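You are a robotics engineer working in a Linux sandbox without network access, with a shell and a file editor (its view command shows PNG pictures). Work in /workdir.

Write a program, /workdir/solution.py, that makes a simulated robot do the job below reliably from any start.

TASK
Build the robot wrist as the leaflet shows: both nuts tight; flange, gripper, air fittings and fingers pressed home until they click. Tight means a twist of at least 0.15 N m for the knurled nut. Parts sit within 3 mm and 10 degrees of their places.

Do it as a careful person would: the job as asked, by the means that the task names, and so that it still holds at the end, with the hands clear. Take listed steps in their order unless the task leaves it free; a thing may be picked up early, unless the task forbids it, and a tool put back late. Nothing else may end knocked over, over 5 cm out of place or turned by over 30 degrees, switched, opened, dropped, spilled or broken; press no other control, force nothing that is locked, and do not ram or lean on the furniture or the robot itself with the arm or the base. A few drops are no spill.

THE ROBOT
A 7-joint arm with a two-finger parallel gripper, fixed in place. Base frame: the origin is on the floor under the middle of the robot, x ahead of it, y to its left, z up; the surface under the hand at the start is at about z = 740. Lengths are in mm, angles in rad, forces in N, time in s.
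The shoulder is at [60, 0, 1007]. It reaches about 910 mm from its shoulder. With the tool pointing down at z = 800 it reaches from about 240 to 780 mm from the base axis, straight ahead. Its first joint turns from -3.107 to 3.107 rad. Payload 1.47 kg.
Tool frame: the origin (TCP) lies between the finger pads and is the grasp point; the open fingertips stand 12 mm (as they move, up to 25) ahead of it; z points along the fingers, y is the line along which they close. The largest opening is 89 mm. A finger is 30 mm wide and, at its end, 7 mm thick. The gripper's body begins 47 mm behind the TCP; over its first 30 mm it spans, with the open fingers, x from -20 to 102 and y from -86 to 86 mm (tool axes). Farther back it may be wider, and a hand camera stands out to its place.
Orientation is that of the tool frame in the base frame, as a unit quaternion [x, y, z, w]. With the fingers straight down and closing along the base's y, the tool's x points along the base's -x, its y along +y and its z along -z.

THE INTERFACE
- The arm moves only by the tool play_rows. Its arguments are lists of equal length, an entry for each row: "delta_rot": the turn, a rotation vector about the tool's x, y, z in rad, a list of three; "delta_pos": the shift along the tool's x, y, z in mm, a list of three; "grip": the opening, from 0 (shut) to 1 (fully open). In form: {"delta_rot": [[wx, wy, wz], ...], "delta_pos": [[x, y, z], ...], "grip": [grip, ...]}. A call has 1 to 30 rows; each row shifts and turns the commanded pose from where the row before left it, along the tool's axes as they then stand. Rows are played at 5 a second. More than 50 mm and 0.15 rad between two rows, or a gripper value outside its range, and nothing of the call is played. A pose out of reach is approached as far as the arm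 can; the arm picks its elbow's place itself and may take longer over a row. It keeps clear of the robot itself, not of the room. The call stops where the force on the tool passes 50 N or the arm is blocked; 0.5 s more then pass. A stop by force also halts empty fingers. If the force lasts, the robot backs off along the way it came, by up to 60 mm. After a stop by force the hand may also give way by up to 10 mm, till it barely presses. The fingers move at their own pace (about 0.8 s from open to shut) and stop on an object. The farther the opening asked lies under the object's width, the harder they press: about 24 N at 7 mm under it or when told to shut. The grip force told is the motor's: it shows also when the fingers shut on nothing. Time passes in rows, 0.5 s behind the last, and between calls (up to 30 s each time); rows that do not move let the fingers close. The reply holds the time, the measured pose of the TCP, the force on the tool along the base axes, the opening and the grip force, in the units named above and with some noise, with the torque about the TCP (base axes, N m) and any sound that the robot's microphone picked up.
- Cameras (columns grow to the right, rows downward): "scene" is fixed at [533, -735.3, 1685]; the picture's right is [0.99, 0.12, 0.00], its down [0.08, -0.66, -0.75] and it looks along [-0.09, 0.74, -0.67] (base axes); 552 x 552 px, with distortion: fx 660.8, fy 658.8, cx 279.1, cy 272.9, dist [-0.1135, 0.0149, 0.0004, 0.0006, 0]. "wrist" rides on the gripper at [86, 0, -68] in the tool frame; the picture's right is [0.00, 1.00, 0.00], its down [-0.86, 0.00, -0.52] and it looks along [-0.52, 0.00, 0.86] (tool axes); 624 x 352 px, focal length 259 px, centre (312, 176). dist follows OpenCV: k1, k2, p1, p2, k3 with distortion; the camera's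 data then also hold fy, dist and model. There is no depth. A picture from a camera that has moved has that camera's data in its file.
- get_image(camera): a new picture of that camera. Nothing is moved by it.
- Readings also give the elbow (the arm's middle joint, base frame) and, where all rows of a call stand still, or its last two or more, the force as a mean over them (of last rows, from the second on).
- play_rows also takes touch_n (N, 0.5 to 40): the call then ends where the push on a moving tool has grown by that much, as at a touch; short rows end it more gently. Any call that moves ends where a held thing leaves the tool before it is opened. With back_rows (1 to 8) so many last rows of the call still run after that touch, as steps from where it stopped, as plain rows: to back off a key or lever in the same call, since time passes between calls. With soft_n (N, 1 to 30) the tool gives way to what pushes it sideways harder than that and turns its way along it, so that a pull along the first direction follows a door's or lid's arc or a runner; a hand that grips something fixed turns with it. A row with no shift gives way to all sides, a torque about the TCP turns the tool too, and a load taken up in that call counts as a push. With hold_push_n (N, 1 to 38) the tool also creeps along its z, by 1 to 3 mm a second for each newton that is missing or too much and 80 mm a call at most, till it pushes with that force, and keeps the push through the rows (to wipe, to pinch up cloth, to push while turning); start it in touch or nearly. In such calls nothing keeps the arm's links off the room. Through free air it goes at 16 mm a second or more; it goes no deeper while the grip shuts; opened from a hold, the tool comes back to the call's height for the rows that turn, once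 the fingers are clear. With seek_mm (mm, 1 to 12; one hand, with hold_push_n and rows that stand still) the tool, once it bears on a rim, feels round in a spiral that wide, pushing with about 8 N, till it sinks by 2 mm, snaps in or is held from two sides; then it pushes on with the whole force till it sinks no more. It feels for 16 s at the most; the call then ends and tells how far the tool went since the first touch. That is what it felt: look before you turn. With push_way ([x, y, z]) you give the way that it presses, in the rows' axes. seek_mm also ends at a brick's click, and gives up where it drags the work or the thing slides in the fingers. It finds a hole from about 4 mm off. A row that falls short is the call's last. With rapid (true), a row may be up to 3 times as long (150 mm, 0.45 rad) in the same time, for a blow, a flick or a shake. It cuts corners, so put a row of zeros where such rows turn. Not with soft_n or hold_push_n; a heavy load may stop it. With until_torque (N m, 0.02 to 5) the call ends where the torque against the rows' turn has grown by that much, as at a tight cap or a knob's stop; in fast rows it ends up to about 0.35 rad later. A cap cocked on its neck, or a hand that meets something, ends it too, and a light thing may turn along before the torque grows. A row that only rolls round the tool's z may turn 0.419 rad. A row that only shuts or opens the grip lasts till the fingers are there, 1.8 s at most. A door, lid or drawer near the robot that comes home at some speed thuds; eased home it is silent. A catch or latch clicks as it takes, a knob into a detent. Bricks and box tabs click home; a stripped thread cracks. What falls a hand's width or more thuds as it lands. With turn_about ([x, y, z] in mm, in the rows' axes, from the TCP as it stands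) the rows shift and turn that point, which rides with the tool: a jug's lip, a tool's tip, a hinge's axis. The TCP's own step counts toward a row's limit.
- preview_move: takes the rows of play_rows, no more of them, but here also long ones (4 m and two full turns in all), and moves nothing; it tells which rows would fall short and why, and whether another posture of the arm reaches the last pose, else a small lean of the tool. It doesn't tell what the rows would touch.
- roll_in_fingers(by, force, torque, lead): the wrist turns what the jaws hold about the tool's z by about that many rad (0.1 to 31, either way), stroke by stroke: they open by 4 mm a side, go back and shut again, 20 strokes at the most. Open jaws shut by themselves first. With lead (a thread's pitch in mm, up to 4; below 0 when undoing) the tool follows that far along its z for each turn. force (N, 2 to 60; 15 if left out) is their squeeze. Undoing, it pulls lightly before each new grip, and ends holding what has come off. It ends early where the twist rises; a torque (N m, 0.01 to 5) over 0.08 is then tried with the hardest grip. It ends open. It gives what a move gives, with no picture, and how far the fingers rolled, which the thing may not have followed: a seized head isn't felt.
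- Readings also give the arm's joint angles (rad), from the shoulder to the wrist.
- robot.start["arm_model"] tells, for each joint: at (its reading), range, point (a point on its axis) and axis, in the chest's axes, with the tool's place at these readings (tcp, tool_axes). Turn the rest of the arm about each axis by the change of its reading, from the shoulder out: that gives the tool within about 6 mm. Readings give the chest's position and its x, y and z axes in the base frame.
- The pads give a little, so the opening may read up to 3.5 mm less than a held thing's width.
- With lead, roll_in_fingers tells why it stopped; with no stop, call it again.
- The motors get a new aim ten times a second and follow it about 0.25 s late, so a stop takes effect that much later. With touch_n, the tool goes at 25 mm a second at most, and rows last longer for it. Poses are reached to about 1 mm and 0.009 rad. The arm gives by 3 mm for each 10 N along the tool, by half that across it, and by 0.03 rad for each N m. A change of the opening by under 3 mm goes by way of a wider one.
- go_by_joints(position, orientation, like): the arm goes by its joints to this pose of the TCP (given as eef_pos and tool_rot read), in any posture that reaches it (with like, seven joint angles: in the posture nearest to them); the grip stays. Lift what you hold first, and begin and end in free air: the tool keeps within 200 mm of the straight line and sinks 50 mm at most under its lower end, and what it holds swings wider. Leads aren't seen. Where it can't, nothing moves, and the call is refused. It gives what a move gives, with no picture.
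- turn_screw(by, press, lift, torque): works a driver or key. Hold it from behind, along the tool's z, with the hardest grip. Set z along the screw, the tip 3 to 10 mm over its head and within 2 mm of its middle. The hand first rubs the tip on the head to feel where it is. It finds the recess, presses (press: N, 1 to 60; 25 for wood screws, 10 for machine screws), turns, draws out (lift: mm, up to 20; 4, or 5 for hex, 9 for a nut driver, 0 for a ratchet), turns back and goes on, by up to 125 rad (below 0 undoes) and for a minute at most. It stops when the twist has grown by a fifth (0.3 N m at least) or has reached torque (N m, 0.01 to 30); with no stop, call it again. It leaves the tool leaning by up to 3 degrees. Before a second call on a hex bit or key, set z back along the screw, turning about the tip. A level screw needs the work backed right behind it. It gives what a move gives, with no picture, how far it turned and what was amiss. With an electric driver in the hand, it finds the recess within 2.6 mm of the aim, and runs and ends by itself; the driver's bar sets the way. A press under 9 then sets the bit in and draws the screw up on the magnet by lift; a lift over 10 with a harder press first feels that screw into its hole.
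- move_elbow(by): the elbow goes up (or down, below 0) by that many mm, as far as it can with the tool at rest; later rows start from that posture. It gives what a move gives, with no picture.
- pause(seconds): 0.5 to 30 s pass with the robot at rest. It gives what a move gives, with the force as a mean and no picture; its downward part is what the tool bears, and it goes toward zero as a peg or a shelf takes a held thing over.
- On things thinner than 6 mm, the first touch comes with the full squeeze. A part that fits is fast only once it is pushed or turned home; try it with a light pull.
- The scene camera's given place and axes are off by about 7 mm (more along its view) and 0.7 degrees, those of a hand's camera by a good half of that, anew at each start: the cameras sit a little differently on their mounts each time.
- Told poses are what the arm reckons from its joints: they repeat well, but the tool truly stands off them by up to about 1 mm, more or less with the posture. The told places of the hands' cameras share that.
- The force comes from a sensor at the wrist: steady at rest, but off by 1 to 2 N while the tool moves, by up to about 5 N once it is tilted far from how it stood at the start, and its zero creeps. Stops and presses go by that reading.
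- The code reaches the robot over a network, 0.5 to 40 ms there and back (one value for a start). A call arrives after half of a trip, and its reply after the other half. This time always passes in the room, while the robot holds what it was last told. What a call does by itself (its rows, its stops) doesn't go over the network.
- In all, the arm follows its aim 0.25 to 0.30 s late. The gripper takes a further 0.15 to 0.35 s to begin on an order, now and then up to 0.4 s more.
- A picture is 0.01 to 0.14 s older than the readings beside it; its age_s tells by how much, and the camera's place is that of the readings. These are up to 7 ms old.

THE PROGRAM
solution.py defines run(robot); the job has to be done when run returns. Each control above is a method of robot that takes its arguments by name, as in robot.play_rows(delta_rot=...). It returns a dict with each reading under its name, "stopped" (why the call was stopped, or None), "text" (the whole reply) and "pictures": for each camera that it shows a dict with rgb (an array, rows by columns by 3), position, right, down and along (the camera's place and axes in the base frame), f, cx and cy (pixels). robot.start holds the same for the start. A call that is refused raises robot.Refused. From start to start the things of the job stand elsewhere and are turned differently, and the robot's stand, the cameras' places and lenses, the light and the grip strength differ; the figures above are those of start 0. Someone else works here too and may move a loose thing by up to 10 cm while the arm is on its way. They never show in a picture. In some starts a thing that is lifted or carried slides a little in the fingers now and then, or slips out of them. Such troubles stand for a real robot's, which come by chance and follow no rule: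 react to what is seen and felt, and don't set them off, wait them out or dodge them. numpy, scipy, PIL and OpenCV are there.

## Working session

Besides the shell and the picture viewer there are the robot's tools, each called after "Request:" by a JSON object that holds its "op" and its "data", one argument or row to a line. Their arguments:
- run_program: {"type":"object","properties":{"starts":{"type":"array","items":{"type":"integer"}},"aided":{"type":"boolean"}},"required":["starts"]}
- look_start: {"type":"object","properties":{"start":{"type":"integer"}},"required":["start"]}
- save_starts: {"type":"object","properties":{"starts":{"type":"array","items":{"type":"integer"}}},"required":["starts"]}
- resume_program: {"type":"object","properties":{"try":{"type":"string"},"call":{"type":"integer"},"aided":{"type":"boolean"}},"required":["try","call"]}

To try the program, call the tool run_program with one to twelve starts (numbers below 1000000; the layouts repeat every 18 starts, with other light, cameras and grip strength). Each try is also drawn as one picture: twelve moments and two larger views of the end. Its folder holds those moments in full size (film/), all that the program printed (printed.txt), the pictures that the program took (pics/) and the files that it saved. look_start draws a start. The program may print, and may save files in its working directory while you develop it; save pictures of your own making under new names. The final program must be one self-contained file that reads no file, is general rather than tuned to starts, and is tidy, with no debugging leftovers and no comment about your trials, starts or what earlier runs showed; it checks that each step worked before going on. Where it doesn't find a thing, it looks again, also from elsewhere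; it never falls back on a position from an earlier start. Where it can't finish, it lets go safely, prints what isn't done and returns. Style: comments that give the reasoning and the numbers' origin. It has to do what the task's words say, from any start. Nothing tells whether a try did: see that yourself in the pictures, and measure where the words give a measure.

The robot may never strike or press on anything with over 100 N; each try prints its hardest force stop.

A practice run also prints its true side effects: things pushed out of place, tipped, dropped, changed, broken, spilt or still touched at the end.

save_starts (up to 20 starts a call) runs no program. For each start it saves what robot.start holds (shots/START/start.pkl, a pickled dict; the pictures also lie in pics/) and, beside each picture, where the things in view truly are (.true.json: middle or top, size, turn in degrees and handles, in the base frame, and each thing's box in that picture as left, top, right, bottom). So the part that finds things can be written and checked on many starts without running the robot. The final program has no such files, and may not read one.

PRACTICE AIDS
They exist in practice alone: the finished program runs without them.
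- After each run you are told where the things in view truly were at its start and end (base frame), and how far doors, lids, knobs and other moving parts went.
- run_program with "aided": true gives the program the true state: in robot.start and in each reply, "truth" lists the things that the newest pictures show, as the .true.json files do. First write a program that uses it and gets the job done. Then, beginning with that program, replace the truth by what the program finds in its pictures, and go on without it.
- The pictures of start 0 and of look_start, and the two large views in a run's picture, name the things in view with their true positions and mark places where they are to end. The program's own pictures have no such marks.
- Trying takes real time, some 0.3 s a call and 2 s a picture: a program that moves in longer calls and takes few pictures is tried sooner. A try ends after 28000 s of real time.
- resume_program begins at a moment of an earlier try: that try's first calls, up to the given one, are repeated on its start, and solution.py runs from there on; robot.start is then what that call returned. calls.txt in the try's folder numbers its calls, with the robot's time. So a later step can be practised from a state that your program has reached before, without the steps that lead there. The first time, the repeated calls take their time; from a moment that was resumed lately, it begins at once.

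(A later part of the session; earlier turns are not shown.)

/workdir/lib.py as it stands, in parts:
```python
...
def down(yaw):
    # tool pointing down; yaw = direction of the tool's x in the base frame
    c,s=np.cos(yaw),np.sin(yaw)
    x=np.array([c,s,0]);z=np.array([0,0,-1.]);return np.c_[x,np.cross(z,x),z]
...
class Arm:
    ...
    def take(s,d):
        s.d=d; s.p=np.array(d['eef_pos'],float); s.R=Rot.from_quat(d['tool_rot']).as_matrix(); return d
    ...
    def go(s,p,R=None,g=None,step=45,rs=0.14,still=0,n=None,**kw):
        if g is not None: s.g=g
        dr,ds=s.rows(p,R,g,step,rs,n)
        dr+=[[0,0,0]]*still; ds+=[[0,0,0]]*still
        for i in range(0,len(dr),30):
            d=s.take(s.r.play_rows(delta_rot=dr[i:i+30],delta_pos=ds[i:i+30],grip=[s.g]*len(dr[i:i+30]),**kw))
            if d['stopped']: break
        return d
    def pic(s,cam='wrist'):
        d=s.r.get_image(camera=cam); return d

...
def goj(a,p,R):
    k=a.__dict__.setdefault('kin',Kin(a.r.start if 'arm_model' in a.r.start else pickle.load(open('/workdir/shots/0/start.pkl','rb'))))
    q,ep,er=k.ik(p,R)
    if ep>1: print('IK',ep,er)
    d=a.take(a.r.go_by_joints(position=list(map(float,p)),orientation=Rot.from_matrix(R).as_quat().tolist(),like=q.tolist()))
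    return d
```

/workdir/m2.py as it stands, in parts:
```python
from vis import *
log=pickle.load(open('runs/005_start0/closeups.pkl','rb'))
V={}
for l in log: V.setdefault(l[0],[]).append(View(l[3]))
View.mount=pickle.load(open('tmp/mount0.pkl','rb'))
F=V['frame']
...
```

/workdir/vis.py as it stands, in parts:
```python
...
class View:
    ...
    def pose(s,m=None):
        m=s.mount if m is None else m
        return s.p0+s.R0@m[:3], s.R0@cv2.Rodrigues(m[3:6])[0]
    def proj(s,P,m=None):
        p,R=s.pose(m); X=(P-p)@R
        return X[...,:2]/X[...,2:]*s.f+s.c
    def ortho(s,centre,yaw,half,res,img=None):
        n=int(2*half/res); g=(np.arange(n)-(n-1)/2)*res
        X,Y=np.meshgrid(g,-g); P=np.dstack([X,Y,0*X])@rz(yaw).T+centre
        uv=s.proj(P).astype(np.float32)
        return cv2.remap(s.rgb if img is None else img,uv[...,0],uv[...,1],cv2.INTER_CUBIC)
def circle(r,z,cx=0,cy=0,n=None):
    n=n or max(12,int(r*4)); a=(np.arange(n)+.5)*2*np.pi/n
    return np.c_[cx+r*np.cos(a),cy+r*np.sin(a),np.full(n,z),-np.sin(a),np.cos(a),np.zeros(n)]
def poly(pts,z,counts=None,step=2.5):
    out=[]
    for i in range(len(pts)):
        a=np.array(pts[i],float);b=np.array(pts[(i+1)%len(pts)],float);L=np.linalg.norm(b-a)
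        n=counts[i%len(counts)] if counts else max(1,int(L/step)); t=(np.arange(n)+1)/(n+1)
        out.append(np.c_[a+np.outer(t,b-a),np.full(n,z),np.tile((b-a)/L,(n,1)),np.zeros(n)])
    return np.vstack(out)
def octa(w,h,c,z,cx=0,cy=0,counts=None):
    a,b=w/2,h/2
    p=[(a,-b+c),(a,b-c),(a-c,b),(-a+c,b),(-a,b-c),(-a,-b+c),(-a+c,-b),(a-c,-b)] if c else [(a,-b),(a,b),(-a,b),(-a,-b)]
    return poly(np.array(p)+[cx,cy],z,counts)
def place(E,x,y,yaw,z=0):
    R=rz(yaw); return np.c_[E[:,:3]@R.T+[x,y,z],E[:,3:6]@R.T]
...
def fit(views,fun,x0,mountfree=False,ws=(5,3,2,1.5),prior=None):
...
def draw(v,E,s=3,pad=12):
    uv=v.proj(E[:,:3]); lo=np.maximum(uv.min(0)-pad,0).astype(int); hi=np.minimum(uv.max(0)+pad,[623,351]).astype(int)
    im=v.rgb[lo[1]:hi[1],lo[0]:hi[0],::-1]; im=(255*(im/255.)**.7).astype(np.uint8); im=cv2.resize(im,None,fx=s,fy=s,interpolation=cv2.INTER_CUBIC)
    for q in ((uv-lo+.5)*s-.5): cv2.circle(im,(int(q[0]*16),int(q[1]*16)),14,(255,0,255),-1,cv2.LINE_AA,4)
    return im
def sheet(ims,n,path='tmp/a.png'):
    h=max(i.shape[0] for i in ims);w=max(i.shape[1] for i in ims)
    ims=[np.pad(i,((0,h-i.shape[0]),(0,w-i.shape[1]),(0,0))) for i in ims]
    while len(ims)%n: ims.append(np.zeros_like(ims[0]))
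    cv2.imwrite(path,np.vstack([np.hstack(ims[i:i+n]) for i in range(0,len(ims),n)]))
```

View /workdir/tmp/a.png

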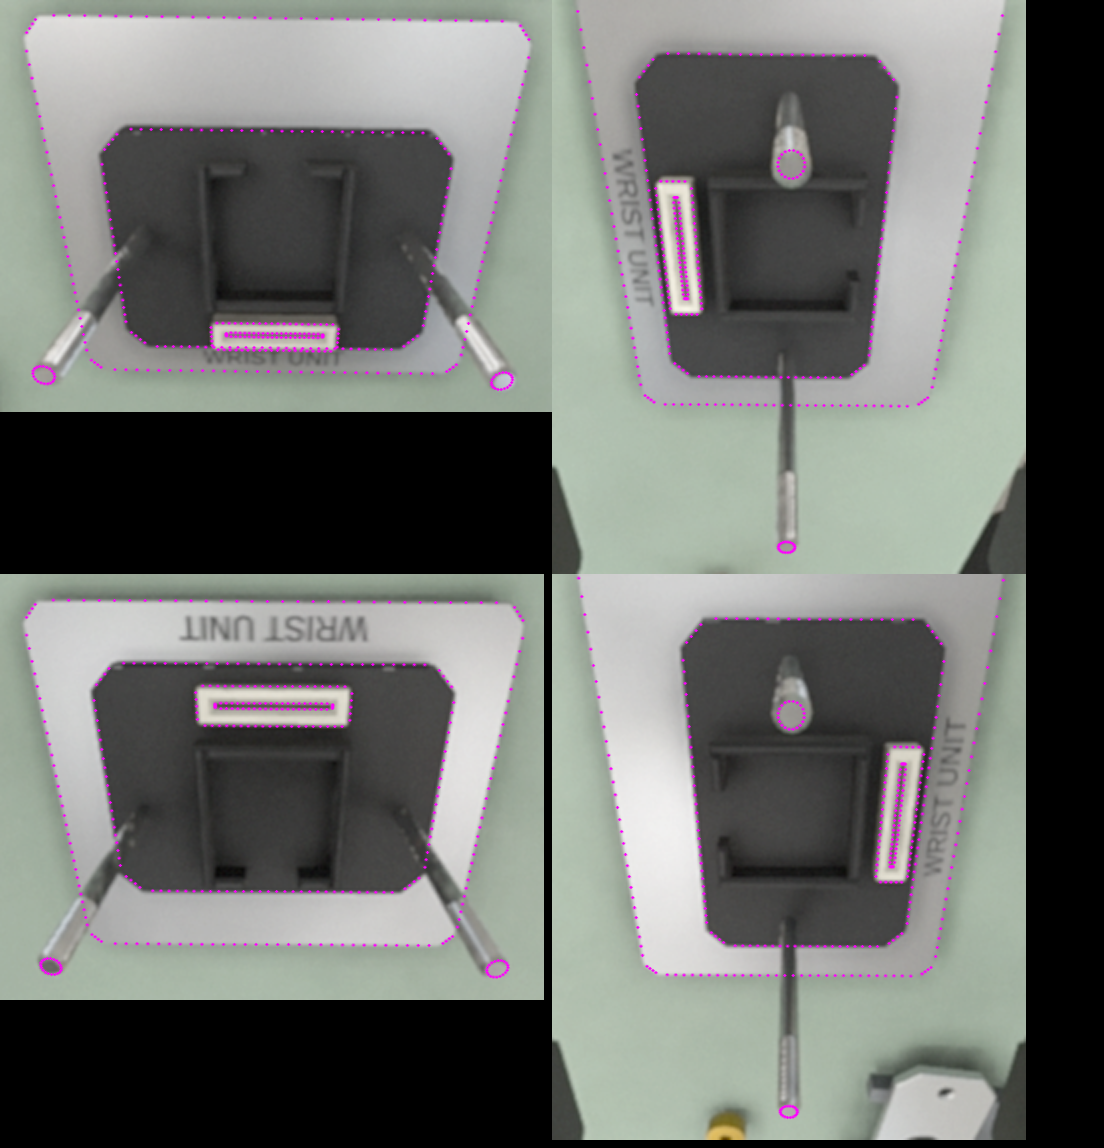

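```bash
cd /workdir && cat > solution.py <<'EOF'
import sys; sys.path.insert(0,'/workdir')
from lib import *
def run(robot):
    a=Arm(robot)
    d=goj(a,[480,-60,900],down(0))
    T=np.array([480,-60,800.]);R=down(0)
    def err(): return a.p-T, Rot.from_matrix(a.R@R.T).as_rotvec()*1000
    for k in range(4):
        a.go(T,R); print('go',*err())
    for k in range(2):
        a.take(robot.pause(seconds=0.5)); print('pause',*err())
    for k in range(5):
        a.take(robot.play_rows(delta_rot=[[0,0,0]],delta_pos=[[0.3,0,0]],grip=[1])); print('step',*err())
    for k in range(3):
        a.take(robot.play_rows(delta_rot=[[0,0,0]],delta_pos=[[0,0,0]],grip=[1])); print('zero',*err())
    for k in range(3):
        a.take(robot.play_rows(delta_rot=[[0,0,0]]*4,delta_pos=[[0,0,5]]*2+[[0,0,0]]*2,grip=[1]*4)); print('dn',*err())
    log=[]
    for g in (1,.7,.5,.3,.15,0):
        a.go([480,-60,775],R,g=g,still=4)
        log.append((a.d['opening'],a.pic()['pictures']['wrist']))
        d=a.go([480,-60,745],R,step=2,touch_n=3)
        print(g,d['opening'],a.p,d['force'],d['stopped'],d['t'])
        d=a.take(robot.pause(seconds=0.5)); print('    ',a.p,d['force'])
    print(d['text'])
    a.go([480,-60,775],R,still=1)
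    d=a.go([480,-60,745],R,step=1,touch_n=3); print(a.p,d['force'])
    d=a.take(robot.play_rows(delta_rot=[[0,0,0]]*10,delta_pos=[[0,0,0]]*10,grip=[0]*10,hold_push_n=15)); print(d['text'])
    a.go([480,-60,900],R,g=1)
    a.go([520,200,900],R)
    a.go([520,300,900],R)
    a.go([520,300,840],R,still=8)
    d=a.pic(); m=[t for t in d['truth'] if t['name']=='stepper motor'][0]; print(m)
    for k in (-2,-1,0):
        for off,z in ((60,830),(25,815)):
            R=down(np.radians(m['yaw']+90*k))
            a.go(np.r_[m['centre'][:2],z]-R[:,0]*off,R,still=1); log.append(('motor',a.pic()['pictures']['wrist']))
    a.go(np.r_[a.p[:2],900])
    for k in (0,1):
        R=down(np.radians(-45+90*k)); a.go(np.r_[308,508,900]-R[:,0]*30,R,still=1); log.append(('holder',a.pic()['pictures']['wrist']))
    pickle.dump(log,open('log.pkl','wb'))
EOF
```

```text
(no output)
```

Request:
{"op": "run_program", "data": {
  "starts": [0],
  "aided": true
}}

```text
start 0: the program ran to its end; ended at 82 s after 67 calls; force stops 0; side effects: none; picture: runs/006_start0/film.png
truly, at the start (base frame, mm): wrist frame middle [440.0, 162.0, 796.0], turned 145.0 degrees; stepper motor middle [506.0, 291.0, 765.0], turned 115.0 degrees; driver board middle [326.0, 527.0, 765.0], turned -45.0 degrees; long spacer middle [475.0, 464.0, 759.0], turned -118.0 degrees; short spacer middle [214.0, 483.0, 752.0], turned -89.0 degrees; long spacer middle [181.0, 633.0, 759.0], turned -113.0 degrees; short spacer middle [605.0, 362.0, 752.0], turned -126.0 degrees; motor plate middle [639.0, 109.0, 755.0], turned -44.0 degrees; bearing plate middle [695.0, 167.0, 756.0], turned -44.0 degrees; shaft coupling middle [617.0, 321.0, 752.0], turned -38.0 degrees; output shaft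 middle [390.0, 629.0, 759.0], turned -24.0 degrees; ball bearing middle [373.0, 486.0, 763.0], turned -45.0 degrees; knurled nut middle [575.0, 23.0, 747.0], turned -81.0 degrees; knurled nut middle [586.0, -85.0, 747.0], turned 57.0 degrees; tool flange middle [583.0, 236.0, 749.0], turned 39.0 degrees; gripper body middle [123.0, 347.0, 755.0], turned 160.0 degrees
truly, at the end (base frame, mm): wrist frame middle [440.0, 162.0, 796.0], turned 145.0 degrees; stepper motor middle [506.0, 291.0, 765.0], turned 115.0 degrees; driver board middle [326.0, 527.0, 765.0], turned -45.0 degrees; long spacer middle [475.0, 464.0, 759.0], turned -118.0 degrees; short spacer middle [214.0, 483.0, 752.0], turned -89.0 degrees; long spacer middle [181.0, 633.0, 759.0], turned -113.0 degrees; short spacer middle [605.0, 362.0, 752.0], turned -126.0 degrees; motor plate middle [639.0, 109.0, 755.0], turned -44.0 degrees; bearing plate middle [695.0, 167.0, 756.0], turned -44.0 degrees; shaft coupling middle [617.0, 321.0, 752.0], turned -38.0 degrees; output shaft middle [390.0, 629.0, 759.0], turned -24.0 degrees; ball bearing middle [373.0, 486.0, 763.0], turned -45.0 degrees; knurled nut middle [575.0, 23.0, 747.0], turned -81.0 degrees; knurled nut middle [586.0, -85.0, 747.0], turned 57.0 degrees; tool flange middle [583.0, 236.0, 749.0], turned 39.0 degrees; gripper body middle [123.0, 347.0, 755.0], turned 160.0 degrees
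.]
dn [  1.7  -0.6 -29.4] [2. 0. 0.]
1 88.9 [479.8 -60.  752.5] [0.3, -0.2, 0.3] stopped in row 14: the force on the tool changed by as much as was asked; the commanded pose now lies on the row's line, as far along as the tool got 23.8
     [479.8 -60.  752.6] [0.1, -0.3, 0.3]
0.7 61.9 [479.9 -60.1 760.6] [-0.5, 0.1, 0.7] stopped in row 10: the force on the tool changed by as much as was asked; the commanded pose now lies on the row's line, as far along as the tool got 28.8
     [479.9 -60.  760.7] [-0.2, 0.2, 0.5]
0.5 44.1 [480.4 -59.3 763.8] [-0.5, -0.2, 0.5] stopped in row 7: the force on the tool changed by as much as was asked; the commanded pose now lies on the row's line, as far along as the tool got 33.4
     [480.5 -59.2 763.8] [-0.4, -0.1, 0.1]
0.3 27.0 [479.8 -60.2 765.1] [-0.3, 0.1, 0.7] stopped in row 7: the force on the tool changed by as much as was asked; the commanded pose now lies on the row's line, as far along as the tool got 38.0
     [479.9 -60.2 765.1] [0.1, 0.2, 0.1]
0.15 13.3 [479.7 -60.1 765.2] [0.1, 0.1, 0.1] stopped in row 7: the force on the tool changed by as much as was asked; the commanded pose now lies on the row's line, as far along as the tool got 42.5
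     [479.6 -60.1 765.2] [0.1, 0.0, -0.2]
0 0.0 [480.5 -59.8 764.5] [-0.1, 0.2, 0.3] stopped in row 8: the force on the tool changed by as much as was asked; the commanded pose now lies on the row's line, as far along as the tool got 47.1
     [480.5 -59.8 764.5] [0.1, 0.2, 0.0]
t: 48.1
eef_pos: [480.5, -59.8, 764.5]
tool_rot: [1.0, 0.0, 0.0, -0.002]
force: [0.1, 0.2, 0.0]
mean force: [0.11, 0.18, 0.01]
ft_torque: [-0.03, 0.01, 0.0]
opening: 0.0
grasp_force: 18.9
joint angles: [-0.141, 0.243, 0.0, 2.416, 0.009, 0.483, -0.15]
elbow: [180.0, -17.0, 1279.0]
chest position: [-0.1, 0.0, 1007.0]
chest axes: [[1.0, 0.0, 0.0], [0.0, 1.0, 0.0], [0.0, 0.0, 1.0]]
[479.7 -60.1 764.4] [0.3, -0.1, 0.1]
t: 54.6
eef_pos: [479.7, -60.1, 764.3]
tool_rot: [1.0, 0.0, 0.0, 0.002]
force: [-6.0, 0.6, 14.2]
mean force: [-6.25, 0.78, 14.7]
ft_torque: [0.06, 0.15, -0.01]
opening: 0.0
grasp_force: 18.9
joint angles: [-0.134, 0.243, -0.005, 2.419, -0.007, 0.48, -0.134]
elbow: [179.9, -17.1, 1278.9]
joints allow a turn about the tool's z of: [4.014, -3.665]
chest position: [-0.4, 0.0, 1007.0]
chest axes: [[1.0, 0.0, 0.0004], [0.0, 1.0, 0.0], [-0.0004, 0.0, 1.0]]
{'name': 'stepper motor', 'centre': [506.0, 291.0, 765.0], 'size': [42.0, 49.0, 51.0], 'yaw': 115.0, 'tilt': 0, 'foot_top_z': [740.0, 791.0]}
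```

```bash
cd /workdir && head -32 $(ls -d runs/* | tail -1)/printed.txt | cut -c1-220
```

```text
go [-0.2 -0.4  0.2] [2. 2. 0.]
go [-0.5 -0.1  0.2] [-6.  0.  0.]
go [ 0.4  0.8 -0.9] [2. 0. 0.]
go [ 0.8 -0.2  0.2] [2. 0. 0.]
pause [0.6 0.  0. ] [2. 0. 0.]
pause [0.7 0.  0. ] [2. 0. 0.]
step [0.7 0.  0. ] [2. 0. 0.]
step [0.7 0.  0. ] [2. 0. 0.]
step [0.7 0.  0. ] [2. 0. 0.]
step [ 1.6 -0.1  0.1] [2. 0. 0.]
step [ 1.5 -0.1  0.1] [2. 0. 0.]
zero [ 1.6 -0.1  0.1] [2. 0. 0.]
zero [ 1.5 -0.1  0.1] [2. 0. 0.]
zero [ 1.6 -0.1  0.1] [2. 0. 0.]
dn [  1.6  -0.1 -10.2] [2. 0. 0.]
dn [  1.6  -0.7 -20.1] [2. 0. 0.]
dn [  1.7  -0.6 -29.4] [2. 0. 0.]
1 88.9 [479.8 -60.  752.5] [0.3, -0.2, 0.3] stopped in row 14: the force on the tool changed by as much as was asked; the commanded pose now lies on the row's line, as far along as the tool got 23.8
     [479.8 -60.  752.6] [0.1, -0.3, 0.3]
0.7 61.9 [479.9 -60.1 760.6] [-0.5, 0.1, 0.7] stopped in row 10: the force on the tool changed by as much as was asked; the commanded pose now lies on the row's line, as far along as the tool got 28.8
     [479.9 -60.  760.7] [-0.2, 0.2, 0.5]
0.5 44.1 [480.4 -59.3 763.8] [-0.5, -0.2, 0.5] stopped in row 7: the force on the tool changed by as much as was asked; the commanded pose now lies on the row's line, as far along as the tool got 33.4
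     [480.5 -59.2 763.8] [-0.4, -0.1, 0.1]
0.3 27.0 [479.8 -60.2 765.1] [-0.3, 0.1, 0.7] stopped in row 7: the force on the tool changed by as much as was asked; the commanded pose now lies on the row's line, as far along as the tool got 38.0
     [479.9 -60.2 765.1] [0.1, 0.2, 0.1]
0.15 13.3 [479.7 -60.1 765.2] [0.1, 0.1, 0.1] stopped in row 7: the force on the tool changed by as much as was asked; the commanded pose now lies on the row's line, as far along as the tool got 42.5
     [479.6 -60.1 765.2] [0.1, 0.0, -0.2]
0 0.0 [480.5 -59.8 764.5] [-0.1, 0.2, 0.3] stopped in row 8: the force on the tool changed by as much as was asked; the commanded pose now lies on the row's line, as far along as the tool got 47.1
     [480.5 -59.8 764.5] [0.1, 0.2, 0.0]
t: 48.1
eef_pos: [480.5, -59.8, 764.5]
tool_rot: [1.0, 0.0, 0.0, -0.002]
```

```bash
cd /workdir && cat > m3.py <<'EOF'
from vis import *
L=pickle.load(open('runs/006_start0/log.pkl','rb'))
View.mount=pickle.load(open('tmp/mount0.pkl','rb'))
M=[View(c) for n,c in L if n=='motor']; H=[View(c) for n,c in L if n=='holder']
def rep(nm,x,r): print(nm,np.round(x,2),round(r,2))
f=lambda x,i: place(octa(x[3],x[3],x[4],x[5],counts=[14,3,14,3]),*x[:3])
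x,r=fit(M,f,np.array([509.5,292.3,np.radians(115),42,4,778]),ws=(8,6,4,3,2,1.5)); rep('top',x,r); P=x[:3];E=[f(x,0)]
f=lambda x,i: place(np.vstack([circle(x[1],x[2],a*x[0],b*x[0],10) for a in (1,-1) for b in (1,-1)]),*P)
x,r=fit(M,f,np.array([15.5,1.5,x[5]]),ws=(3,2,1.5)); rep('holes',x,r);E.append(f(x,0))
f=lambda x,i: place(circle(x[0],x[1],n=40),*P)
x,r=fit(M,f,np.array([11,x[2]+1.5]),ws=(3,2,1.5)); rep('boss',x,r);E.append(f(x,0))
E=np.vstack(E)
ims=[draw(v,E[::2],3,pad=25) for v in M[:4]]
ims+=[cv2.resize(v.rgb[:,130:500,::-1],None,fx=1.5,fy=1.5,interpolation=cv2.INTER_CUBIC) for v in H]
sheet(ims,3)
log=pickle.load(open('runs/005_start0/closeups.pkl','rb'))
B=[View(l[3]) for l in log if l[0]=='board']
f=lambda x,i: place(octa(x[3],x[4],0,x[5],counts=[2,16]),*x[:3])
x,r=fit(B,f,np.array([328.5,529,np.radians(-45),36,1.6,786]),ws=(5,3,2,1.5)); rep('board',x,r)
f=lambda x,i: place(octa(x[3],x[4],x[5],x[6],counts=[20,2,30,2]),*x[:3])
x,r=fit(H,f,np.array([308,508,np.radians(-45),170,90,5,752]),ws=(10,8,5,3,2,1.5)); rep('holder',x,r)
EOF
python3 m3.py
```

```text
top [509.59 292.01   2.    41.93   4.04 777.71] 0.28
holes [ 15.47   0.92 778.71] 0.23
boss [ 10.7  779.85] 0.34
board [328.42 528.48  -0.78  35.8    1.75 786.13] 0.43
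holder [309.05 508.34  -0.79 180.38 100.02   4.27 749.84] 0.13
```

View /workdir/tmp/a.png

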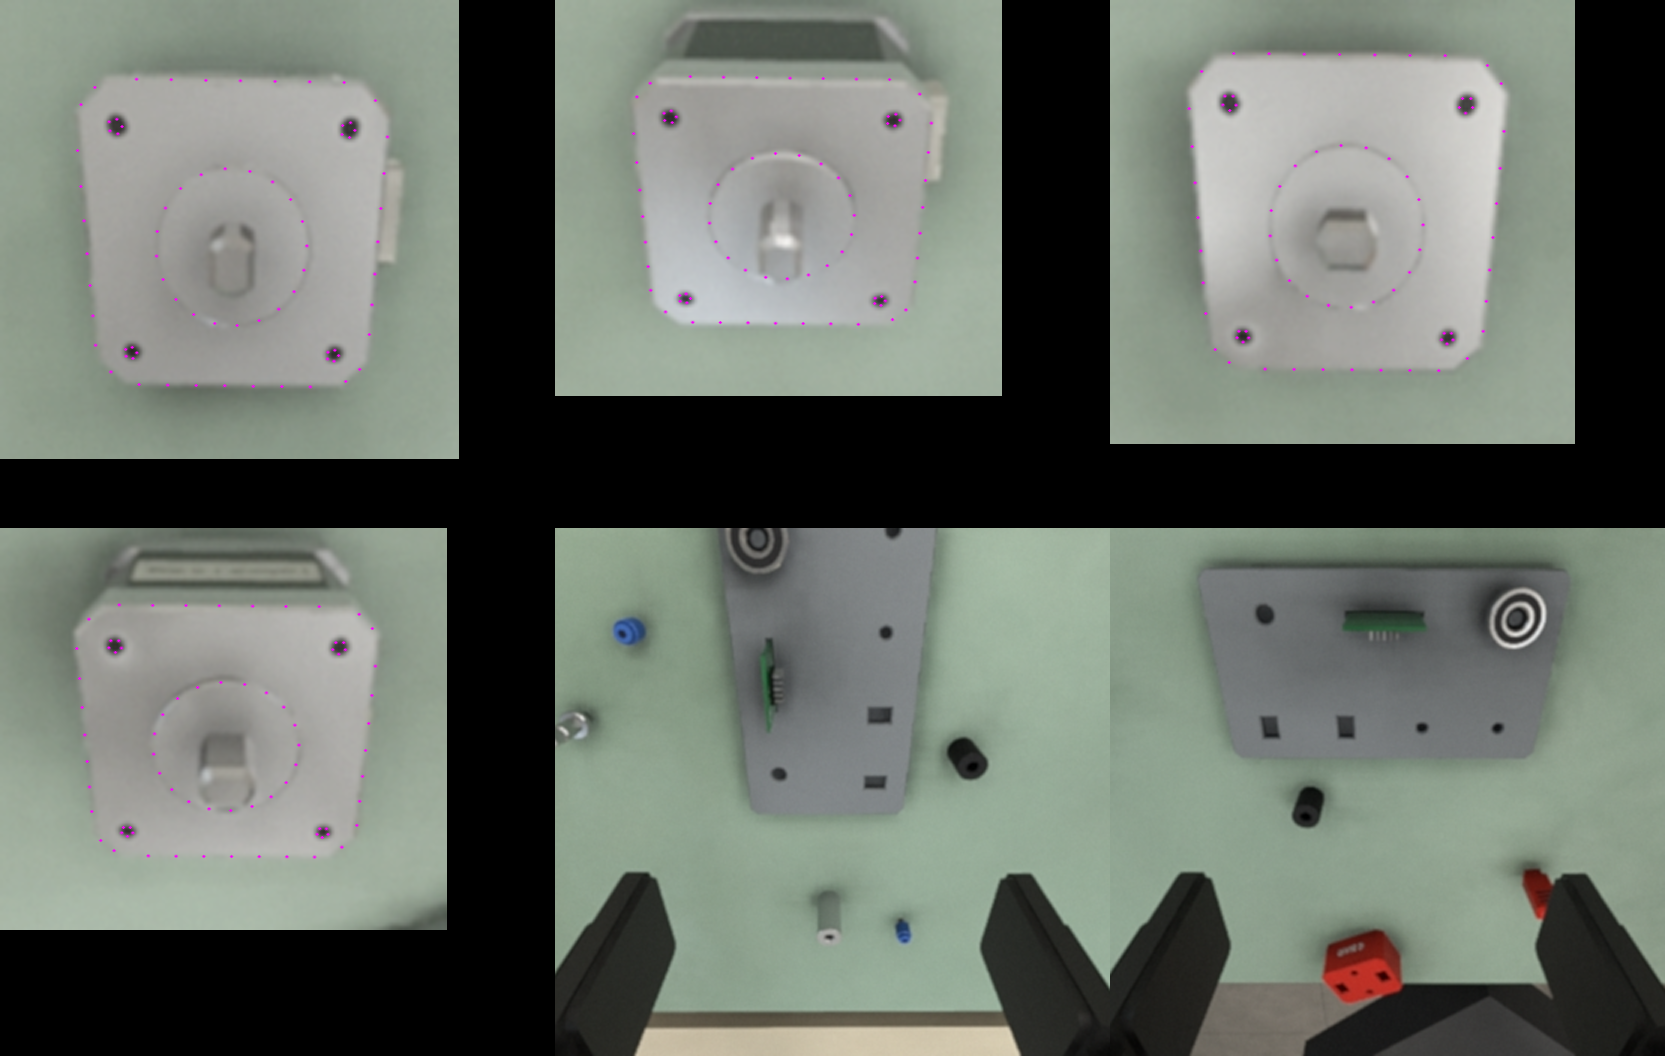

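```bash
cd /workdir && cat > solution.py <<'EOF'
import sys; sys.path.insert(0,'/workdir')
from lib import *
def run(robot):
    a=Arm(robot); rng=np.random.default_rng(0); out={}
    for (x,y,yaw) in ((480,-60,0),(600,100,1.5),(350,200,-1.5),(700,-100,2.5)):
        T=np.array([x,y,960.]);R=down(yaw)
        goj(a,T,R); print('goj',a.p-T,Rot.from_matrix(a.R@R.T).as_rotvec()*1000)
        def mv(ds,**kw):
            nonlocal T
            a.take(robot.play_rows(delta_rot=[[0,0,0]]*len(ds),delta_pos=[(R.T@d).tolist() for d in np.array(ds,float)],grip=[1]*len(ds),**kw)); T=T+np.sum(ds,0)
            return np.r_[a.p-T,Rot.from_matrix(a.R@R.T).as_rotvec()*1000]
        for s in (0.5,1.2,2.2,3,5,12):
            for rep in range(2):
                n=min(6,int(24/s))
                e=mv([np.r_[rng.normal(0,8,2),s*n]]); out.setdefault('big',[]).append(e)
                e=mv([[0,0,-s]]*n+[[0,0,0]]); out.setdefault(s,[]).append(e)
        for rep in range(2):
            e=mv([np.r_[rng.normal(0,8,2),15]]); e=mv([[0,0,-5]]*3,touch_n=4); out.setdefault('touch',[]).append(e)
    for k,v in out.items():
        v=np.array(v); print(k,'mean',v.mean(0),'rms',np.sqrt((v**2).mean(0)),'max',np.abs(v).max(0))
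    print(np.array(out[3])[:,:3].T); print(np.array(out[1.2])[:,:3].T)
EOF
```

```text
(no output)
```

Request:
{"op": "run_program", "data": {
  "starts": [0]
}}

```text
start 0: the program ran to its end; ended at 154 s after 116 calls; force stops 0; side effects: none; picture: runs/007_start0/film.png
truly, at the start (base frame, mm): wrist frame middle [440.0, 162.0, 796.0], turned 145.0 degrees; stepper motor middle [506.0, 291.0, 765.0], turned 115.0 degrees; driver board middle [326.0, 527.0, 765.0], turned -45.0 degrees; long spacer middle [475.0, 464.0, 759.0], turned -118.0 degrees; short spacer middle [214.0, 483.0, 752.0], turned -89.0 degrees; long spacer middle [181.0, 633.0, 759.0], turned -113.0 degrees; short spacer middle [605.0, 362.0, 752.0], turned -126.0 degrees; motor plate middle [639.0, 109.0, 755.0], turned -44.0 degrees; bearing plate middle [695.0, 167.0, 756.0], turned -44.0 degrees; shaft coupling middle [617.0, 321.0, 752.0], turned -38.0 degrees; output shaft middle [390.0, 629.0, 759.0], turned -24.0 degrees; ball bearing middle [373.0, 486.0, 763.0], turned -45.0 degrees; knurled nut middle [575.0, 23.0, 747.0], turned -81.0 degrees; knurled nut middle [586.0, -85.0, 747.0], turned 57.0 degrees; tool flange middle [583.0, 236.0, 749.0], turned 39.0 degrees; gripper body middle [123.0, 347.0, 755.0], turned 160.0 degrees
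truly, at the end (base frame, mm): wrist frame middle [440.0, 162.0, 796.0], turned 145.0 degrees; stepper motor middle [506.0, 291.0, 765.0], turned 115.0 degrees; driver board middle [326.0, 527.0, 765.0], turned -45.0 degrees; short spacer middle [214.0, 483.0, 752.0], turned -89.0 degrees; long spacer middle [181.0, 633.0, 759.0], turned -113.0 degrees; short spacer middle [605.0, 362.0, 752.0], turned -126.0 degrees; motor plate middle [639.0, 109.0, 755.0], turned -44.0 degrees; bearing plate middle [695.0, 167.0, 756.0], turned -44.0 degrees; ball bearing middle [373.0, 486.0, 763.0], turned -45.0 degrees; knurled nut middle [575.0, 23.0, 747.0], turned -81.0 degrees; knurled nut middle [586.0, -85.0, 747.0], turned 57.0 degrees; tool flange middle [583.0, 236.0, 749.0], turned 39.0 degrees; gripper body middle [123.0, 347.0, 755.0], turned 160.0 degrees; gripper finger middle [281.0, 322.0, 761.0], turned -129.0 degrees; plate rest middle [667.0, 138.0, 746.0], turned -44.0 degrees
goj [-0.2 -0.5 -0.1] [-2.  4. -4.]
goj [-0.3  0.4 -0.2] [ 0.1   2.83 -1.36]
goj [ 0.1  0.2 -0.2] [-1.36 -1.46  2.72]
goj [0.4 0.3 0. ] [ 0.63  1.9  -3.17]
big mean [-0.1  -0.04 -0.13 -1.6   0.9  -0.79] rms [0.29 0.25 0.42 2.07 1.97 2.87] max [0.69 0.57 1.6  4.   4.29 4.19]
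0.5 mean [ 0.04 -0.1   0.04 -1.39  1.06 -0.69] rms [0.27 0.15 0.31 1.53 1.91 2.95] max [0.56 0.27 0.5  2.   2.83 4.19]
1.2 mean [ 0.14 -0.02 -0.04 -1.13  1.47 -0.45] rms [0.33 0.31 0.39 1.37 2.26 2.76] max [0.51 0.46 0.6  2.   2.83 4.19]
2.2 mean [-0.07  0.16 -0.08 -1.66  1.25 -0.45] rms [0.35 0.29 0.18 1.83 2.03 2.76] max [0.65 0.43 0.4  2.83 4.   4.19]
3 mean [-0.01  0.14 -0.25 -1.26  2.23 -0.45] rms [0.19 0.29 0.39 1.8  2.69 2.76] max [0.32 0.57 0.7  2.83 4.   4.19]
5 mean [ 0.05  0.11  0.01 -1.71  1.66 -0.45] rms [0.16 0.26 0.23 1.99 2.24 2.76] max [0.3  0.4  0.3  2.83 4.   4.19]
12 mean [-0.28 -0.04  0.02 -1.21  1.74 -0.45] rms [0.32 0.23 0.18 1.83 2.16 2.76] max [0.49 0.42 0.3  2.83 4.   4.19]
touch mean [-0.23 -0.1  -0.18 -1.21  1.99 -0.45] rms [0.28 0.29 0.29 1.83 2.48 2.76] max [0.61 0.46 0.5  2.83 4.   4.19]
[[ 0.14  0.11 -0.27 -0.04  0.14  0.23 -0.32 -0.09]
 [-0.11 -0.05  0.42  0.57 -0.02  0.42  0.01 -0.08]
 [-0.5   0.2   0.1  -0.7  -0.4  -0.5  -0.1  -0.1 ]]
[[-0.44  0.12  0.01  0.5   0.33  0.21 -0.09  0.51]
 [-0.38  0.25  0.19 -0.46  0.08  0.35 -0.41  0.19]
 [-0.4  -0.6  -0.5   0.5   0.    0.3   0.2   0.2 ]]
```

```bash
cd /workdir && cat > m4.py <<'EOF'
from vis import *
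import glob
log=pickle.load(open('runs/005_start0/closeups.pkl','rb'))
V={}
for l in log: V.setdefault(l[0],[]).append(View(l[3]))
View.mount=pickle.load(open('tmp/mount0.pkl','rb'))
seen={}
for f in glob.glob('runs/00*/pics/*.true.json')+glob.glob('shots/*/pics/*.true.json'):
    for t in json.load(open(f))['things']: seen[t['name']]=(t['size'],t['foot_top_z'])
print(seen)
def rep(nm,x,r): print(nm,np.round(x,2),round(r,2))
def dd(r,flat,z):
    a=np.sqrt(r*r-flat*flat); return poly([(a,-flat),(r,0),(a,flat),(-a,flat),(-r,0),(-a,-flat)],z,[3,3,5])
S=V['shaft']
f=lambda x,i: place(dd(x[3],x[4],x[5]),*x[:3])
x,r=fit(S,f,np.array([390.6,628.6,np.radians(-24),3.5,2.5,778]),ws=(3,2,1.5)); rep('top',x,r); P=x[:3]; E=[f(x,0)]
def cs(x,i,sg):
    c=circle(x[0],x[1],P[0],P[1],40); d=S[i].pose()[0][:2]-P[:2]; k=(c[:,:2]-P[:2])@d/np.linalg.norm(d)/x[0]
    return c[np.sort(np.argsort(-k)[:26])]
for z0 in (750,753,756):
    x,r=fit(S,lambda x,i:cs(x,i,1),np.array([8,z0]),ws=(3,2,1.5)); rep('collar',x,r)
E.append(circle(x[0],x[1],P[0],P[1],24)); E.append(circle(5,768,P[0],P[1],16))
ims=[draw(v,np.vstack(E),6,pad=8) for v in S]
# ortho views of the coupling's top, and side elevations
for v in V['coupling']: ims.append(v.ortho(np.array([617.68,320.19,763.9]),np.radians(-38),12,0.07)[:,:,::-1])
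def elev(v,c,half=26):
    d=v.pose()[0]-c; d[2]=0; d/=np.linalg.norm(d); u=np.cross([0,0,1],d); g=np.arange(-half,half,.15); X,Z=np.meshgrid(g,-g)
    uv=v.proj(c+X[...,None]*u+Z[...,None]*np.array([0,0,1.])).astype(np.float32)
    im=cv2.remap(v.rgb,uv[...,0],uv[...,1],cv2.INTER_CUBIC)[:,:,::-1].copy()
    for z in range(740,786,5): cv2.line(im,(0,int((half-(z-c[2]))/.15)),(30 if z%10 else 60,int((half-(z-c[2]))/.15)),(0,0,0),1)
    return im
allv=[v for k in V for v in V[k]]
for c in ([390.6,628.6,760],[281.9,322,760],[121.5,607.9,760],[583.6,235.7,760],[394.5,562.6,760]):
    c=np.array(c,float); best=None
    for v in allv:
        d=v.pose()[0]-c; uv=v.proj(c); ang=np.arctan2(np.hypot(*d[:2]),d[2]); dep=-d@v.pose()[1][:,2]
        if dep>30 and 20<uv[0]<604 and 20<uv[1]<330 and not(uv[1]>200 and abs(uv[0]-312)>70):
            sc=np.sin(ang)**2/dep
            if best is None or sc>best[0]: best=(sc,v,ang)
    print(np.degrees(best[2])); ims.append(elev(best[1],c))
sheet(ims,5)
EOF
python3 m4.py
```

```text
{'wrist frame': ([160.0, 130.0, 113.0], [740.0, 853.0]), 'stepper motor': ([42.0, 49.0, 51.0], [740.0, 791.0]), 'driver board': ([36.0, 8.0, 42.0], [744.0, 786.0]), 'long spacer': ([18.0, 18.0, 38.0], [740.0, 778.0]), 'short spacer': ([18.0, 18.0, 24.0], [740.0, 764.0]), 'motor plate': ([114.0, 52.0, 6.0], [752.0, 758.0]), 'bearing plate': ([114.0, 52.0, 8.0], [752.0, 760.0]), 'shaft coupling': ([20.0, 20.0, 24.0], [740.0, 764.0]), 'output shaft': ([16.0, 16.0, 38.0], [740.0, 778.0]), 'ball bearing': ([26.0, 26.0, 8.0], [759.0, 767.0]), 'knurled nut': ([22.0, 22.0, 13.0], [740.0, 753.0]), 'tool flange': ([40.0, 40.0, 17.0], [740.0, 757.0]), 'gripper body': ([56.0, 46.0, 30.0], [740.0, 770.0]), 'gripper finger': ([13.0, 18.0, 42.0], [740.0, 782.0])}
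top [390.99 628.32  -0.44   4.09   3.   777.25] 0.21
collar [  7.93 754.18] 0.31
collar [  7.93 754.18] 0.28
collar [  7.93 754.19] 0.28
47.67734183453538
61.654510025585864
36.084855278639125
60.2236988642167
50.22270565501321
```

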